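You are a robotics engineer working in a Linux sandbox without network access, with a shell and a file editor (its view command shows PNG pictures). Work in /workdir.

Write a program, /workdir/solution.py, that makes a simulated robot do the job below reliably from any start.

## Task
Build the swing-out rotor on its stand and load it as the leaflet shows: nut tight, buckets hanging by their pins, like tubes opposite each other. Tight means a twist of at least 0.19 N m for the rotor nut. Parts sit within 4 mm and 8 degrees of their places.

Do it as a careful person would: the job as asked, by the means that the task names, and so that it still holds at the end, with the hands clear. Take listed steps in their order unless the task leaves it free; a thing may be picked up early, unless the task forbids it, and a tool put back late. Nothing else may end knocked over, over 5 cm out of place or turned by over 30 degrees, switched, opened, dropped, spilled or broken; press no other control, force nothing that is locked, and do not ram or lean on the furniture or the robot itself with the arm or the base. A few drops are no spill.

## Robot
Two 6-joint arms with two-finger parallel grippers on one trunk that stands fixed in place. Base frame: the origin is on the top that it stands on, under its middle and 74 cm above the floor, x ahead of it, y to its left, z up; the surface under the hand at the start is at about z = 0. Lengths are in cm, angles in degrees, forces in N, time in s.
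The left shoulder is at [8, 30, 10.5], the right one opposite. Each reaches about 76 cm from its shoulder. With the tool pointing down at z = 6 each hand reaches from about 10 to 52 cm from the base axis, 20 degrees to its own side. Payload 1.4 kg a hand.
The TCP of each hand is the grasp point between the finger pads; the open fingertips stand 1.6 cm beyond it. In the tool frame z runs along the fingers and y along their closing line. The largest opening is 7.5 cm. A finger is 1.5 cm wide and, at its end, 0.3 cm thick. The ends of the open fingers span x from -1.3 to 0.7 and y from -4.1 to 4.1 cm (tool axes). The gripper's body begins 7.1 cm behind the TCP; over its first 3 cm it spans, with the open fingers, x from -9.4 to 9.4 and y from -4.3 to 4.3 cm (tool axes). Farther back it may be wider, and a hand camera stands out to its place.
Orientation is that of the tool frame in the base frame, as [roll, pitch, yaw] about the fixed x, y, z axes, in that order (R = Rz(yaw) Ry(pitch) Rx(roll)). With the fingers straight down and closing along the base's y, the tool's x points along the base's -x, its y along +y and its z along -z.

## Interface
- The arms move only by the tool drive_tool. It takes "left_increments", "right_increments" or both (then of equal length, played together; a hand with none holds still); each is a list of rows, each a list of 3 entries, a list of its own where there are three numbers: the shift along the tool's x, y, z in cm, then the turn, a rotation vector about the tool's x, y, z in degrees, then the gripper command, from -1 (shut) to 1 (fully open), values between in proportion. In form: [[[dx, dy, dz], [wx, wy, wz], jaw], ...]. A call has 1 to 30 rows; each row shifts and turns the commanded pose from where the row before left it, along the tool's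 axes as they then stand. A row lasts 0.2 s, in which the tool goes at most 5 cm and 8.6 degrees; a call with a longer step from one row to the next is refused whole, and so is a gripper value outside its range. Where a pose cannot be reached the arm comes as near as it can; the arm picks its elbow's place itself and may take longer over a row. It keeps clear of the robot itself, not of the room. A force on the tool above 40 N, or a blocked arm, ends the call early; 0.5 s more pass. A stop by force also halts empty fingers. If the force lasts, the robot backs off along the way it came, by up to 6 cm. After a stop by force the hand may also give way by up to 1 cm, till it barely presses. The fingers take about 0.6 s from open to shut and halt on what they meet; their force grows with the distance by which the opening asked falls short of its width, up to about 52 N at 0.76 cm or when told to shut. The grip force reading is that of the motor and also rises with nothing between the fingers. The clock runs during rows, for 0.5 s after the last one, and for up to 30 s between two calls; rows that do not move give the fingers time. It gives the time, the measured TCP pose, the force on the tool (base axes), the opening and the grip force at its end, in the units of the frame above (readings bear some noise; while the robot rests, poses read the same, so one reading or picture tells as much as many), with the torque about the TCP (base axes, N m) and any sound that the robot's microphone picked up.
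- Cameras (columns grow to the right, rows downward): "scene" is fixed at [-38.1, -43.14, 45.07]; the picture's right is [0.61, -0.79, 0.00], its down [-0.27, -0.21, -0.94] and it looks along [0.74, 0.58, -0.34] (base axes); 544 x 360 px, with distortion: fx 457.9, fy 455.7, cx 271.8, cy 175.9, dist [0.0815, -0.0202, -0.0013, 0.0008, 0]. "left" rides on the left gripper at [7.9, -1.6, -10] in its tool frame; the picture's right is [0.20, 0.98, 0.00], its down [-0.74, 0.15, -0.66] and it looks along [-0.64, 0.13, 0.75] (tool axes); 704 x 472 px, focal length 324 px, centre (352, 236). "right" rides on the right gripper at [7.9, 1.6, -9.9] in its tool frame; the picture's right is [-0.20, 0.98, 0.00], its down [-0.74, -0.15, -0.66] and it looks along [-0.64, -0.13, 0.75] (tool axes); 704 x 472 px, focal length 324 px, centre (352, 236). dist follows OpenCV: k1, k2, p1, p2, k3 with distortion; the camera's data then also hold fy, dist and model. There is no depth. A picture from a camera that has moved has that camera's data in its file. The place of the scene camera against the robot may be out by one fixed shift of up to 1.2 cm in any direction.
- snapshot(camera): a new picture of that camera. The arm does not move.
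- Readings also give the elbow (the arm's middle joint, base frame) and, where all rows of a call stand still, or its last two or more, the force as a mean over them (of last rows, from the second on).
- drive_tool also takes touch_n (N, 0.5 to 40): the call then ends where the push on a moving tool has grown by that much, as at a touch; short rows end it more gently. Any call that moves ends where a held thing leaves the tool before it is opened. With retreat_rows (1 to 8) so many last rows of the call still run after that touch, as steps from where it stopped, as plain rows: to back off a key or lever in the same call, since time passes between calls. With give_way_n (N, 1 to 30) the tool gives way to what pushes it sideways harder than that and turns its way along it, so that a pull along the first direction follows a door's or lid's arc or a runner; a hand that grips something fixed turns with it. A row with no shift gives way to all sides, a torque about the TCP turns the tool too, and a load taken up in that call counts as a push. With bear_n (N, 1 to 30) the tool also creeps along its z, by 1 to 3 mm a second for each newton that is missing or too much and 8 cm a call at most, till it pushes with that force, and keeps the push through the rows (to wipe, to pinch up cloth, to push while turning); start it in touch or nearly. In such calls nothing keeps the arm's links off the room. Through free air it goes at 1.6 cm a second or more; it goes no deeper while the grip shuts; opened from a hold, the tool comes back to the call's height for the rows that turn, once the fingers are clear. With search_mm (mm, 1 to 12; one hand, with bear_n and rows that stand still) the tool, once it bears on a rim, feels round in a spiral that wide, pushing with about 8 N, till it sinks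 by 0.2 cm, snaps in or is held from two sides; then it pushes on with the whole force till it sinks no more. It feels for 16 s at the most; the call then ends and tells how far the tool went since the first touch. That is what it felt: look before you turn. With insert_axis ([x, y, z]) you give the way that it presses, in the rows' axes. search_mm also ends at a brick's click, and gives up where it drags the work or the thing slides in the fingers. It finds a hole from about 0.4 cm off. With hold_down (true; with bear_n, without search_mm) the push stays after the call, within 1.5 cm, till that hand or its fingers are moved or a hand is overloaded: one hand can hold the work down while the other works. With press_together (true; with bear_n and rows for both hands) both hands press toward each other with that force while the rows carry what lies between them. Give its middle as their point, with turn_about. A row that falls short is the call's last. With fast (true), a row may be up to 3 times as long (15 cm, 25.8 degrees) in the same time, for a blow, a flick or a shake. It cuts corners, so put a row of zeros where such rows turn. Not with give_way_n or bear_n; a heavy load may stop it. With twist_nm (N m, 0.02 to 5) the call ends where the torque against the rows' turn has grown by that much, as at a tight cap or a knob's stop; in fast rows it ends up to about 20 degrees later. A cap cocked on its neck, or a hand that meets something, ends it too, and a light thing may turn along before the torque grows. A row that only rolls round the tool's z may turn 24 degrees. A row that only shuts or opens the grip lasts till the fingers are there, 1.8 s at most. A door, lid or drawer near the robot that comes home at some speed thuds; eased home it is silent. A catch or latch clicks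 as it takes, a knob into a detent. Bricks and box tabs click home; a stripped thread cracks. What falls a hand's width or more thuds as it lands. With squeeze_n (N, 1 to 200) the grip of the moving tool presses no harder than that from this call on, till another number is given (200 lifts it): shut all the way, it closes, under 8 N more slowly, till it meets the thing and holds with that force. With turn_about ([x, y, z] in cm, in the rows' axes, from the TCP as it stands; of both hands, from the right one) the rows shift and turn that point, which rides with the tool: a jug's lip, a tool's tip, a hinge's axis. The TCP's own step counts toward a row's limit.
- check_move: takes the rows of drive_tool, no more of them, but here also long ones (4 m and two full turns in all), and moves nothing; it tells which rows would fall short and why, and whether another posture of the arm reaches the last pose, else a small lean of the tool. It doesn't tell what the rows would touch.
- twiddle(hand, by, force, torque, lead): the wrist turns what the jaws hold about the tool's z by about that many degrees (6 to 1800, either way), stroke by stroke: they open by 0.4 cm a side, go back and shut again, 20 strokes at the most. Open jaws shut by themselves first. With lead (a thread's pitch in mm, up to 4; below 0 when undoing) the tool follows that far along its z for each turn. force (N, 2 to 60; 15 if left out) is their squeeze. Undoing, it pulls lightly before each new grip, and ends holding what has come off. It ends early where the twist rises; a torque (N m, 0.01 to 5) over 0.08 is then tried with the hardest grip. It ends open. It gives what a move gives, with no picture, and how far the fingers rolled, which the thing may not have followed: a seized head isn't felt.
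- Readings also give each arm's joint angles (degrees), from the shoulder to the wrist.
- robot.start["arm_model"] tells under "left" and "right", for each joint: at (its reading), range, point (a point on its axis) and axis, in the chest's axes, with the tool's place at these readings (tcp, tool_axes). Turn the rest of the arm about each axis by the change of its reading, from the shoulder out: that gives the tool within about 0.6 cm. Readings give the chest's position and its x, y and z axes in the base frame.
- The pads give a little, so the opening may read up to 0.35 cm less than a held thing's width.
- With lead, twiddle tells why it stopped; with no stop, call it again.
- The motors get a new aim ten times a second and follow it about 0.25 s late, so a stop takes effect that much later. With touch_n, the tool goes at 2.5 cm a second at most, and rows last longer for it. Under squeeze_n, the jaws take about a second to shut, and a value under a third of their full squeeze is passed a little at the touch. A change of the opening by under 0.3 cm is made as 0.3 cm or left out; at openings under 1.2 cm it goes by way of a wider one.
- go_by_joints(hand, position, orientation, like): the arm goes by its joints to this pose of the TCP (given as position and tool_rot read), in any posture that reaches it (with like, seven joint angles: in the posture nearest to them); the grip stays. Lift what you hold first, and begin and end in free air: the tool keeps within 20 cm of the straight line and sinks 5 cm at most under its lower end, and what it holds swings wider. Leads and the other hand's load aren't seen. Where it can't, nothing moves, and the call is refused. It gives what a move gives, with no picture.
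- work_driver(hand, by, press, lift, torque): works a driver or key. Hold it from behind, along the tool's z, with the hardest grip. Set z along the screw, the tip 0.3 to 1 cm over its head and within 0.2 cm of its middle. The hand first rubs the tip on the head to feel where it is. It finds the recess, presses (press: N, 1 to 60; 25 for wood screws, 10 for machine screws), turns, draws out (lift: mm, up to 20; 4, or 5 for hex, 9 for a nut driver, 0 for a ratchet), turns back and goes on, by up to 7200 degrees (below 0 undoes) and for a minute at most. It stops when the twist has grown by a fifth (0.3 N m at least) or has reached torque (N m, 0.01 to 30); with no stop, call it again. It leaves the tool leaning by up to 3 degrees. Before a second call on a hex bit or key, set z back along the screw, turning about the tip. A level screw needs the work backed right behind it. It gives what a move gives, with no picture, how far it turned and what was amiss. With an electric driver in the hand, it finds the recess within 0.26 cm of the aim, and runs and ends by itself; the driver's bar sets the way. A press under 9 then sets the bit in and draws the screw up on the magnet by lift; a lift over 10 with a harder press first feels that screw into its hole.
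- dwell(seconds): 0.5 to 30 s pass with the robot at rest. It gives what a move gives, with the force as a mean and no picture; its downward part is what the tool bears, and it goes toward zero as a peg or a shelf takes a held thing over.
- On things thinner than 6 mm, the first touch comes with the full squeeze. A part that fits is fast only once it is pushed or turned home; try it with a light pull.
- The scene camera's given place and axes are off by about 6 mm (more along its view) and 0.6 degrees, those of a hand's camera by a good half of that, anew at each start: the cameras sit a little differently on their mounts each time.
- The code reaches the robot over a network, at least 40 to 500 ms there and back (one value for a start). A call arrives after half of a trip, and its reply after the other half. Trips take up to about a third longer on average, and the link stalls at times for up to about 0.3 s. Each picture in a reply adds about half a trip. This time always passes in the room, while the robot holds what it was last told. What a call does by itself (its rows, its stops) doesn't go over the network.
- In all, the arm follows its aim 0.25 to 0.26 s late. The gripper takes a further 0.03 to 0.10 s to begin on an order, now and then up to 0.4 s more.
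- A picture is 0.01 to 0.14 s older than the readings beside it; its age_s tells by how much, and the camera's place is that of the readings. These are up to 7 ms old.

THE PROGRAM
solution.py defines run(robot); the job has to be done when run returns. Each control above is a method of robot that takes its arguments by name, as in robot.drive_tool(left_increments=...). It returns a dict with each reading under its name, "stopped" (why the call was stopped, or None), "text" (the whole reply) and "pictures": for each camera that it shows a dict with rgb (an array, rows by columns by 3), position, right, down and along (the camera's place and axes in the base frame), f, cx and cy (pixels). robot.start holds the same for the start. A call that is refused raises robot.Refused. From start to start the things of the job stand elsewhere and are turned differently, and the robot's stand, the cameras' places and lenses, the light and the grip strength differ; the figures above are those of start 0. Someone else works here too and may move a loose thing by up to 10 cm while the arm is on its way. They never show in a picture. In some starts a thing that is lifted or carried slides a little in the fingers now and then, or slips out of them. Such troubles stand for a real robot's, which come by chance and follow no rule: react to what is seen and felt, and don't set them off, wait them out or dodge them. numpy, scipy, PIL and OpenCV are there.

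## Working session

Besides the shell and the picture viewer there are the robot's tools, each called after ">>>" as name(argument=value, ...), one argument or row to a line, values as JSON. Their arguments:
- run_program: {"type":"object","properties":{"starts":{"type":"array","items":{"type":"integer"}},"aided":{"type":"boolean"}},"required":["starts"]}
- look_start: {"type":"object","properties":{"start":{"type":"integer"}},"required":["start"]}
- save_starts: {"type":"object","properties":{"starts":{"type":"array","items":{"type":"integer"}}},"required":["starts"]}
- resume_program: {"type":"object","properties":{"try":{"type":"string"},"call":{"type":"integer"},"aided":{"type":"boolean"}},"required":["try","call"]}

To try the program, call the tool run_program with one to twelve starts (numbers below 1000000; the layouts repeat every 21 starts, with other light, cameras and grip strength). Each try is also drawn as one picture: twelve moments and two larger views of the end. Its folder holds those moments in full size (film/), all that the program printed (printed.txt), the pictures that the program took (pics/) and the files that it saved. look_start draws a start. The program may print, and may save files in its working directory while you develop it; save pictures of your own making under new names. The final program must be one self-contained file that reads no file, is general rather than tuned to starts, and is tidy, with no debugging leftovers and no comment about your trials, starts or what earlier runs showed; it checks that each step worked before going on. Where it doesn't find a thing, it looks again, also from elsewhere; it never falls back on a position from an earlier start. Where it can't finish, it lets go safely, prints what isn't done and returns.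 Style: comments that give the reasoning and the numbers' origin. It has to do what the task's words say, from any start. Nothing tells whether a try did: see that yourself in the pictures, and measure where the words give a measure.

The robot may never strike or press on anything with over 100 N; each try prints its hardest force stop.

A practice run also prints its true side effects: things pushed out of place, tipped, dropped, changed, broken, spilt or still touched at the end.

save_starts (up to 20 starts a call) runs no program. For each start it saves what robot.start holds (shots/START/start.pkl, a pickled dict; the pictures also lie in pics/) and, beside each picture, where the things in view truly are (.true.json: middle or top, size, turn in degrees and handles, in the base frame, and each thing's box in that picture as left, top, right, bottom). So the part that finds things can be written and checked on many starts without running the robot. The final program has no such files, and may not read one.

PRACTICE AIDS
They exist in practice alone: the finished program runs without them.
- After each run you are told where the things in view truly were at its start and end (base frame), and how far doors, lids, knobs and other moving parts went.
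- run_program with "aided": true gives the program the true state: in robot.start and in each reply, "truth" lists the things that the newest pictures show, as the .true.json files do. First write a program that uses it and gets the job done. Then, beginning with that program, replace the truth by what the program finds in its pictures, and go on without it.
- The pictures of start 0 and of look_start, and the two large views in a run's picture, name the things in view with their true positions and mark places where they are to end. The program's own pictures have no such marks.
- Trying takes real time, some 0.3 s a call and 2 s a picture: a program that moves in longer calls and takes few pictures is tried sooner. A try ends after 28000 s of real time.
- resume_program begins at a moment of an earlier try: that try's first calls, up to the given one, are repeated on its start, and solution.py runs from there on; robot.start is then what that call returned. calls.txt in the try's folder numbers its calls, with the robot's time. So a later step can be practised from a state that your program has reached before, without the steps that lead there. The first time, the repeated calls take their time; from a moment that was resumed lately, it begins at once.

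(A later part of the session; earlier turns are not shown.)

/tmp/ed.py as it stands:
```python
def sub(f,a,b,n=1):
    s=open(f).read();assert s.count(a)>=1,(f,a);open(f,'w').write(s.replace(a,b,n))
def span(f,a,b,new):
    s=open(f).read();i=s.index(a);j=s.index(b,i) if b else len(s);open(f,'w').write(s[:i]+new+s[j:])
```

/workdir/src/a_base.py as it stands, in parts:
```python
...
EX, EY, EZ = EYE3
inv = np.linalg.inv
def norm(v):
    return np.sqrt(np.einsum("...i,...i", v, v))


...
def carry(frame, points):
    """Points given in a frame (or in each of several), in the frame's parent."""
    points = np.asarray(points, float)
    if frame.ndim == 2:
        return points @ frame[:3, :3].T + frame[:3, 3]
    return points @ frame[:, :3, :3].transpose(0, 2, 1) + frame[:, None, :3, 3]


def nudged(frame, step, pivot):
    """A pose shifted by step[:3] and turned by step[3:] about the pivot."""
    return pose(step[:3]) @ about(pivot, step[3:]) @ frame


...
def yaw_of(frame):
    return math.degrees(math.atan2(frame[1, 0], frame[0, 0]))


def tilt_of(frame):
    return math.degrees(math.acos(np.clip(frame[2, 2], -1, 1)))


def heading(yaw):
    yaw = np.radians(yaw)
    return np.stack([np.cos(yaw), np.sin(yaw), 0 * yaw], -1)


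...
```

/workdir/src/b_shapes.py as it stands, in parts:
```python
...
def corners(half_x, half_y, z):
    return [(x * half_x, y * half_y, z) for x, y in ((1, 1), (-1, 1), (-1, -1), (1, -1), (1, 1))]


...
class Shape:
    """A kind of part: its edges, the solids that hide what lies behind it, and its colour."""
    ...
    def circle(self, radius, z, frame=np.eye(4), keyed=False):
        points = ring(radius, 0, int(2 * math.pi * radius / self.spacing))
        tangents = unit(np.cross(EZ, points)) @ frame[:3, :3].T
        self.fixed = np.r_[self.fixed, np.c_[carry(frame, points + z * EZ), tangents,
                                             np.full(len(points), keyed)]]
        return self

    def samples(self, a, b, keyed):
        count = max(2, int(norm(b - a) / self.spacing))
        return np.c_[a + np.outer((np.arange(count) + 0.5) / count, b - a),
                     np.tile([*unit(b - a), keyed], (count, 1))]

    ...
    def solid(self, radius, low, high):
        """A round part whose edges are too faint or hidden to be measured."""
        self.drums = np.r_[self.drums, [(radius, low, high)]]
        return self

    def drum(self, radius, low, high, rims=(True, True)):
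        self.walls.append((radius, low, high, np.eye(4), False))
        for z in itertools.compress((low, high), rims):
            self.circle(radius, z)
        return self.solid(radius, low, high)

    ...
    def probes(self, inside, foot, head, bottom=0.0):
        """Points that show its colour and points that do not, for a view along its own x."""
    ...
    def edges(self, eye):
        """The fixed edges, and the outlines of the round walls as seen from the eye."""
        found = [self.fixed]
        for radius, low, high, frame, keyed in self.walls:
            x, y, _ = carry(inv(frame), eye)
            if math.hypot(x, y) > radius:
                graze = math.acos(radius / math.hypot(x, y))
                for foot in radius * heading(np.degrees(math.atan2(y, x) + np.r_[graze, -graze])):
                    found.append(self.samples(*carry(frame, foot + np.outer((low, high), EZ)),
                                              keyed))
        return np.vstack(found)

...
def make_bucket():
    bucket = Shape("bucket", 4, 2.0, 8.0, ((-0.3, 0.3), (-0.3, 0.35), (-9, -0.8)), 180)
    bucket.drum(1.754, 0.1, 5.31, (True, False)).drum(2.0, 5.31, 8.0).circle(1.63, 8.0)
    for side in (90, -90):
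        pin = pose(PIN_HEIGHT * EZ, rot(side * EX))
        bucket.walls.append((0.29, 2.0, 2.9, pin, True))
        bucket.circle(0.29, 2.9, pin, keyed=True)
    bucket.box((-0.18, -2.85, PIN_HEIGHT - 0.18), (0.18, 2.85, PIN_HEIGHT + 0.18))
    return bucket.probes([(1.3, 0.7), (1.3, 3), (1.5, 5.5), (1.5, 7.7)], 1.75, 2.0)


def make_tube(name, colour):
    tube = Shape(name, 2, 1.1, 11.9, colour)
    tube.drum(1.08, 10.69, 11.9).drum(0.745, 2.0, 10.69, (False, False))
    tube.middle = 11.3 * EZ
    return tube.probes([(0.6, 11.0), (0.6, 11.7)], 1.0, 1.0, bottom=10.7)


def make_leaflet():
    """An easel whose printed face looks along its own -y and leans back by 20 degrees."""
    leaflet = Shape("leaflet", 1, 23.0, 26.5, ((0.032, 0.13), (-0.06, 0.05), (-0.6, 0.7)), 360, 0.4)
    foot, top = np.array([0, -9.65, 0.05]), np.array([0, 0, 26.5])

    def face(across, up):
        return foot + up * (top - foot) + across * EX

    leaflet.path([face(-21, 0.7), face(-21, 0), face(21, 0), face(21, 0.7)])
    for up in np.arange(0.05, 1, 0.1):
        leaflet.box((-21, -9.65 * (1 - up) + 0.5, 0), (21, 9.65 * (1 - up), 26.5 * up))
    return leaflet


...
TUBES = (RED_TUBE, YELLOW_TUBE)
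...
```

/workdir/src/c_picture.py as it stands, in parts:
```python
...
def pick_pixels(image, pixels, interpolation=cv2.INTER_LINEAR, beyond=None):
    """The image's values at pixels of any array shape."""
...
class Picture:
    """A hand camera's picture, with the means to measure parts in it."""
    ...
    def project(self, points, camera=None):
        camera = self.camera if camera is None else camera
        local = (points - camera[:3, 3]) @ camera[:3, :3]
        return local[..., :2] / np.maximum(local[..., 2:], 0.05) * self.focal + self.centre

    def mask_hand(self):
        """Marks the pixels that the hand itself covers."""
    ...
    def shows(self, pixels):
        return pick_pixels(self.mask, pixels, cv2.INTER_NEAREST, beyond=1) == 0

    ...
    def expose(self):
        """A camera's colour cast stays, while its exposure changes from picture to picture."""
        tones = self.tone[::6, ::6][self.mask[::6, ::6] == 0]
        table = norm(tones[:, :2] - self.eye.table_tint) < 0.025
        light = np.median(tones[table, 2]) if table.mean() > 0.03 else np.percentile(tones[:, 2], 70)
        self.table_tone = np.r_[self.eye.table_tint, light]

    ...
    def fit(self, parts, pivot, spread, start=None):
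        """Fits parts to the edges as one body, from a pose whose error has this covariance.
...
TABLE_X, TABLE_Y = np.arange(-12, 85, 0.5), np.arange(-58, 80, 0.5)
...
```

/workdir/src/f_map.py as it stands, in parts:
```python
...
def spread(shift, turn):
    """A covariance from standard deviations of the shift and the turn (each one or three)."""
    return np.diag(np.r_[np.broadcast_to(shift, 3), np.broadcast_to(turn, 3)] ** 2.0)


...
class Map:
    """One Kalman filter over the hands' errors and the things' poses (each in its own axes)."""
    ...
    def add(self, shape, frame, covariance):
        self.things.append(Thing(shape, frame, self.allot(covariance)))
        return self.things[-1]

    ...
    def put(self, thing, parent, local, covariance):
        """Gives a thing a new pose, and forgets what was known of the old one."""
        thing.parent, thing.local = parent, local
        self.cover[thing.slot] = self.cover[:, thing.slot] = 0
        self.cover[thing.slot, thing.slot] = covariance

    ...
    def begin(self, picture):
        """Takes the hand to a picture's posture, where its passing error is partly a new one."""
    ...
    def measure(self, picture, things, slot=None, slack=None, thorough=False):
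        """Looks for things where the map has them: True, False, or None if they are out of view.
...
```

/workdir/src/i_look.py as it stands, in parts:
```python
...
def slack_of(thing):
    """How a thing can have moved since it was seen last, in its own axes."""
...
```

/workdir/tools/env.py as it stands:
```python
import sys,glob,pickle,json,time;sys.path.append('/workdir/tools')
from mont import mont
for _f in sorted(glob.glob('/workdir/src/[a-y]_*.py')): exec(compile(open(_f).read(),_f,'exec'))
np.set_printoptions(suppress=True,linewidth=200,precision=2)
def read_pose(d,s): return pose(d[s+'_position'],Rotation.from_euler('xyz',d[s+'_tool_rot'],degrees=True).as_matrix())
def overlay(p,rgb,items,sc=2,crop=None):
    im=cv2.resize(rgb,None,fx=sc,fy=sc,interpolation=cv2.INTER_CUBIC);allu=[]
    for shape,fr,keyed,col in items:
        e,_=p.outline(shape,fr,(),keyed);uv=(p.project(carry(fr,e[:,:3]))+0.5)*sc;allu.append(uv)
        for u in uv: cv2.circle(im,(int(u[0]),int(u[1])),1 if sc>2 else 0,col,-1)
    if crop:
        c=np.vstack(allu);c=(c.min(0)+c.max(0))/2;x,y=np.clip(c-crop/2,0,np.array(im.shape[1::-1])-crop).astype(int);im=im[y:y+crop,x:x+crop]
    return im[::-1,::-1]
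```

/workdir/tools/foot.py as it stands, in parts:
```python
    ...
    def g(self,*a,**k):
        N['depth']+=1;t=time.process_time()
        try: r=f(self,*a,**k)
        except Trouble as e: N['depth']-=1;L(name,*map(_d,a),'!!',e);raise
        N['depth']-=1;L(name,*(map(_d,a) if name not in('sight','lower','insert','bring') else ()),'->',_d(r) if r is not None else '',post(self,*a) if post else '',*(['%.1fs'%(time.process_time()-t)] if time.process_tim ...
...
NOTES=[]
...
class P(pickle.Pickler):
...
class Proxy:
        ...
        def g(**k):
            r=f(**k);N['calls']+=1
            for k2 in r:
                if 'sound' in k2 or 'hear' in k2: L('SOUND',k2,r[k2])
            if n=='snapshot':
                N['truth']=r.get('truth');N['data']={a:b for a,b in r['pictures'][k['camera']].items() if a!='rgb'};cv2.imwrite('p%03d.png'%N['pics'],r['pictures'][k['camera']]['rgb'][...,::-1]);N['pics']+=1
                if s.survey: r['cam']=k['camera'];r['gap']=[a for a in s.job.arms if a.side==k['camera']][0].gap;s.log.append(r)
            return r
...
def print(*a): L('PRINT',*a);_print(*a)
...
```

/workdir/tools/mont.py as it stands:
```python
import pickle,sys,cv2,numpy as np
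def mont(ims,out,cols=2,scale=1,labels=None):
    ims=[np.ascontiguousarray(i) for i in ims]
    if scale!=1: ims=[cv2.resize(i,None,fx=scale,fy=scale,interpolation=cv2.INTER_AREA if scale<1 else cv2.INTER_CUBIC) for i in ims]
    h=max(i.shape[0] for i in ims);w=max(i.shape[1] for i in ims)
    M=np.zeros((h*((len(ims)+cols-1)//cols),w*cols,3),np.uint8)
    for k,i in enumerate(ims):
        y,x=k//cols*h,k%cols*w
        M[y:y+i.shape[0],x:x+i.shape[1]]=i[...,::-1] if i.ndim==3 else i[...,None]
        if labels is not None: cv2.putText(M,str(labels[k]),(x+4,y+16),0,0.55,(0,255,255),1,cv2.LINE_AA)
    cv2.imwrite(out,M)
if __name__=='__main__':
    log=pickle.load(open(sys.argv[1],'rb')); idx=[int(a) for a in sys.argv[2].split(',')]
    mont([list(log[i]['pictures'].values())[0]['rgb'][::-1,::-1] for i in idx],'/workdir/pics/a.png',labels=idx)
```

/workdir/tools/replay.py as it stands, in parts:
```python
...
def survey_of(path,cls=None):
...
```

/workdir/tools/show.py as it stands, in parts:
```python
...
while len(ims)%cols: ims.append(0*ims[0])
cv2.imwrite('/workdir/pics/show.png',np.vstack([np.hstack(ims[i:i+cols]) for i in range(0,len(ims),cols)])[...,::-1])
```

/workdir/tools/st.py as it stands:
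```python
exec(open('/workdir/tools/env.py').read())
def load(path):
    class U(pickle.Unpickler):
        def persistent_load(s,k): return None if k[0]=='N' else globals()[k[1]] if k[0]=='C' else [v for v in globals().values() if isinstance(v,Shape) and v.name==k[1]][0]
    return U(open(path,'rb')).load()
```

View /workdir/runs/030_start50/film.png

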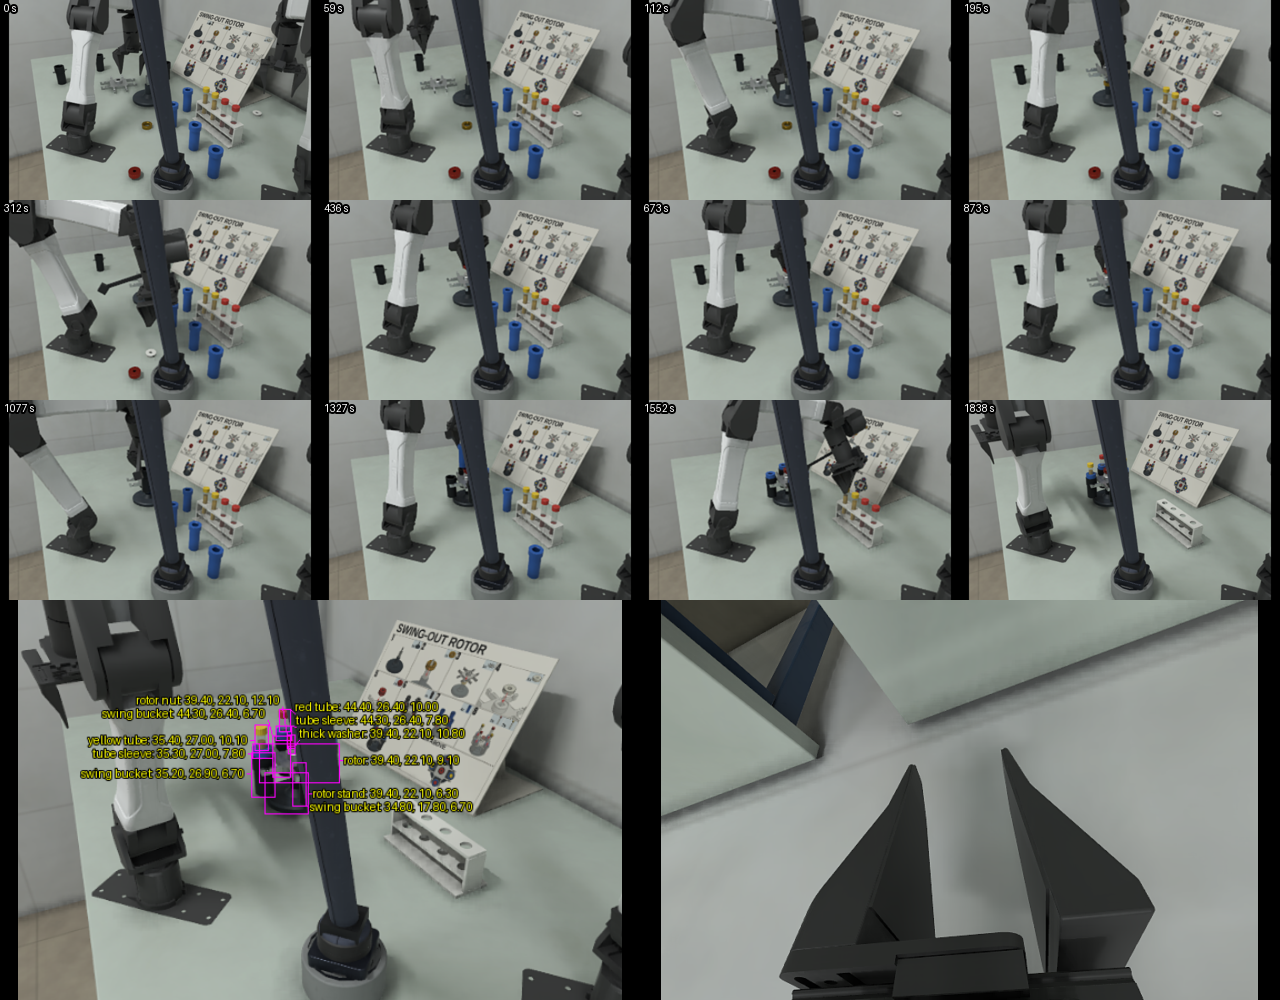

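```bash
cd /workdir && ls -d runs/*/log.pkl | wc -l; ls -d runs/*/log.pkl | tr '\n' ' '; cat tools/sv.py; ls shots | tr '\n' ' '; ls shots/1; python3 -c "
import json;d=json.load(open('shots/8/'+[f for f in __import__('os').listdir('shots/8') if 'true' in f][0])) if False else None"; find shots/8 -type f | head
```

```text
46
runs/003_start9/log.pkl runs/004_start9/log.pkl runs/005_start9/log.pkl runs/007_start21/log.pkl runs/007_start22/log.pkl runs/007_start23/log.pkl runs/007_start24/log.pkl runs/007_start25/log.pkl runs/007_start26/log.pkl runs/007_start27/log.pkl runs/007_start28/log.pkl runs/007_start29/log.pkl runs/007_start30/log.pkl runs/007_start31/log.pkl runs/008_start11/log.pkl runs/009_start0/log.pkl runs/010_start0/log.pkl runs/011_start0/log.pkl runs/012_start0/log.pkl runs/015_start33/log.pkl runs/015_start34/log.pkl runs/015_start35/log.pkl runs/015_start36/log.pkl runs/015_start37/log.pkl runs/015_start38/log.pkl runs/015_start39/log.pkl runs/015_start40/log.pkl runs/021_start0/log.pkl runs/026_start1/log.pkl runs/026_start2/log.pkl runs/026_start3/log.pkl runs/026_start4/log.pkl runs/026_start5/log.pkl runs/026_start6/log.pkl runs/029_start49/log.pkl runs/029_start50/log.pkl runs/029_start51/log.pkl runs/029_start52/log.pkl runs/029_start53/log.pkl runs/029_start54/log.pkl runs/030_start49/log.pkl runs/030_start50/log.pkl runs/030_start51/log.pkl runs/030_start52/log.pkl runs/030_start53/log.pkl runs/030_start54/log.pkl exec(open('/workdir/tools/replay.py').read().split("if __name__")[0])
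LAY=json.load(open('/workdir/tools/lay.json'))
for f in sys.argv[1:]:
    s=int(f.split('start')[1])%21;t0=time.time()
    J,pics,th=survey_of(f+'/log.pkl');out=[]
    for t in J.world.things:
        c=[norm(t.place[:2]-x['centre'][:2]) for x in LAY.get(str(s),[]) if NAME.get(x['name'],x['name'])==t.shape.name]
        if t.shape is not RACK and (not c or min(c)>(0.5 if t.shape is not LEAFLET else 2) or t.merit<2): out.append('%s %s/%.0f'%(t.shape.name[:3],'%.1f'%min(c) if c else '?',t.merit))
    print(f[-11:],len(pics),', '.join(out),'missing',[s.name for s in J.missing()],'leaf'*(not J.world.of(LEAFLET)),'%.0fs'%(time.time()-t0),flush=True)
0 1 10 11 12 13 14 15 16 17 18 19 2 3 4 5 6 7 8 9 pics
start.pkl
shots/8/start.pkl
shots/8/pics/000_scene.png
shots/8/pics/000_left.json
shots/8/pics/000_left.png
shots/8/pics/000_scene.json
shots/8/pics/000_scene.true.json
shots/8/pics/000_right.true.json
shots/8/pics/000_right.png
shots/8/pics/000_left.true.json
shots/8/pics/000_right.json
```

```bash
cd /workdir && cat tools/replay.py | head -50; nproc; cat > /tmp/tab.py <<'E'
exec(open('/workdir/tools/replay.py').read().split("if __name__")[0])
f=sys.argv[1];s=int(f.split('start')[1])%21
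J,pics,th=survey_of(f+'/log.pkl')
pickle.dump(dict(table=J.table,things=[(t.shape.name,t.frame) for t in J.world.things]),open('/tmp/tab%d.pkl'%s,'wb'))
E
ls -d runs/007_start2[1-7] runs/030_start* runs/015_start* | xargs -P 4 -n 1 python3 /tmp/tab.py 2>&1 | tail -5; ls /tmp/tab*.pkl | wc -l
```

```text
exec(open('/workdir/tools/env.py').read())
NAME={'rotor stand':'stand','swing bucket':'bucket','tube sleeve':'sleeve','thick washer':'washer','rotor nut':'nut'}
def truths(st,log):
    th=[]
    for e in [st]+log:
        for x in e.get('truth',[]):
            n=NAME.get(x['name'],x['name']);c=np.array(x['centre'])
            if not any(m==n and norm(c-d)<1.5 for m,d,_ in th): th.append((n,c,x['yaw']))
    return th
def survey_of(path,cls=None):
    st,log=pickle.load(open(path,'rb'))[:2]
    J=(cls or Lookout)(type('R',(),{'start':st}));pics=[];A={a.side:a for a in J.arms}
    for e in [e for e in log if e.get('survey',True)]:
        a=A[e['cam']];a.gap=e['gap'];p=Picture(e['pictures'][a.side],a);p.rgb=e['pictures'][a.side]['rgb'];pics.append(p)
        if e['gap']>7: a.eye.calibrate(p)
    J.map_from(pics)
    for a in J.arms: a.parked=True;a.aim=a.read=J.planner.tools_at(a,[mirrored(a,PARKED)])[0];a.gap=0
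    return J,pics,truths(st,[e for e in log if e.get('survey',True)])
def report(J,th):
    out=[]
    for t in J.world.things:
        c=[(norm(c[:2]-t.place[:2])) for n,c,_ in th if n==t.shape.name]
        out.append('%s %s/%.0f'%(t.shape.name[:3],'%.1f'%min(c) if c else t.place[:2].round(),t.merit))
    print(', '.join(out),'missing',[s.name for s in J.missing()])
if __name__=='__main__':
    for f in sys.argv[1:]:
        t=time.time();J,pics,th=survey_of(f+'/log.pkl');report(J,th);print('%.1fs'%(time.time()-t))
    mont([overlay(p,p.rgb,[(t.shape,t.frame,t.turn_known,(255,0,255)) for t in J.world.in_view(p,80)],1) for p in pics],'/workdir/pics/a.png',cols=5,scale=0.42)
2
  File "/tmp/tab.py", line 3, in <module>
    J,pics,th=survey_of(f+'/log.pkl')
              ~~~~~~~~~^^^^^^^^^^^^^^
  File "<string>", line 14, in survey_of
KeyError: 'gap'
13
```

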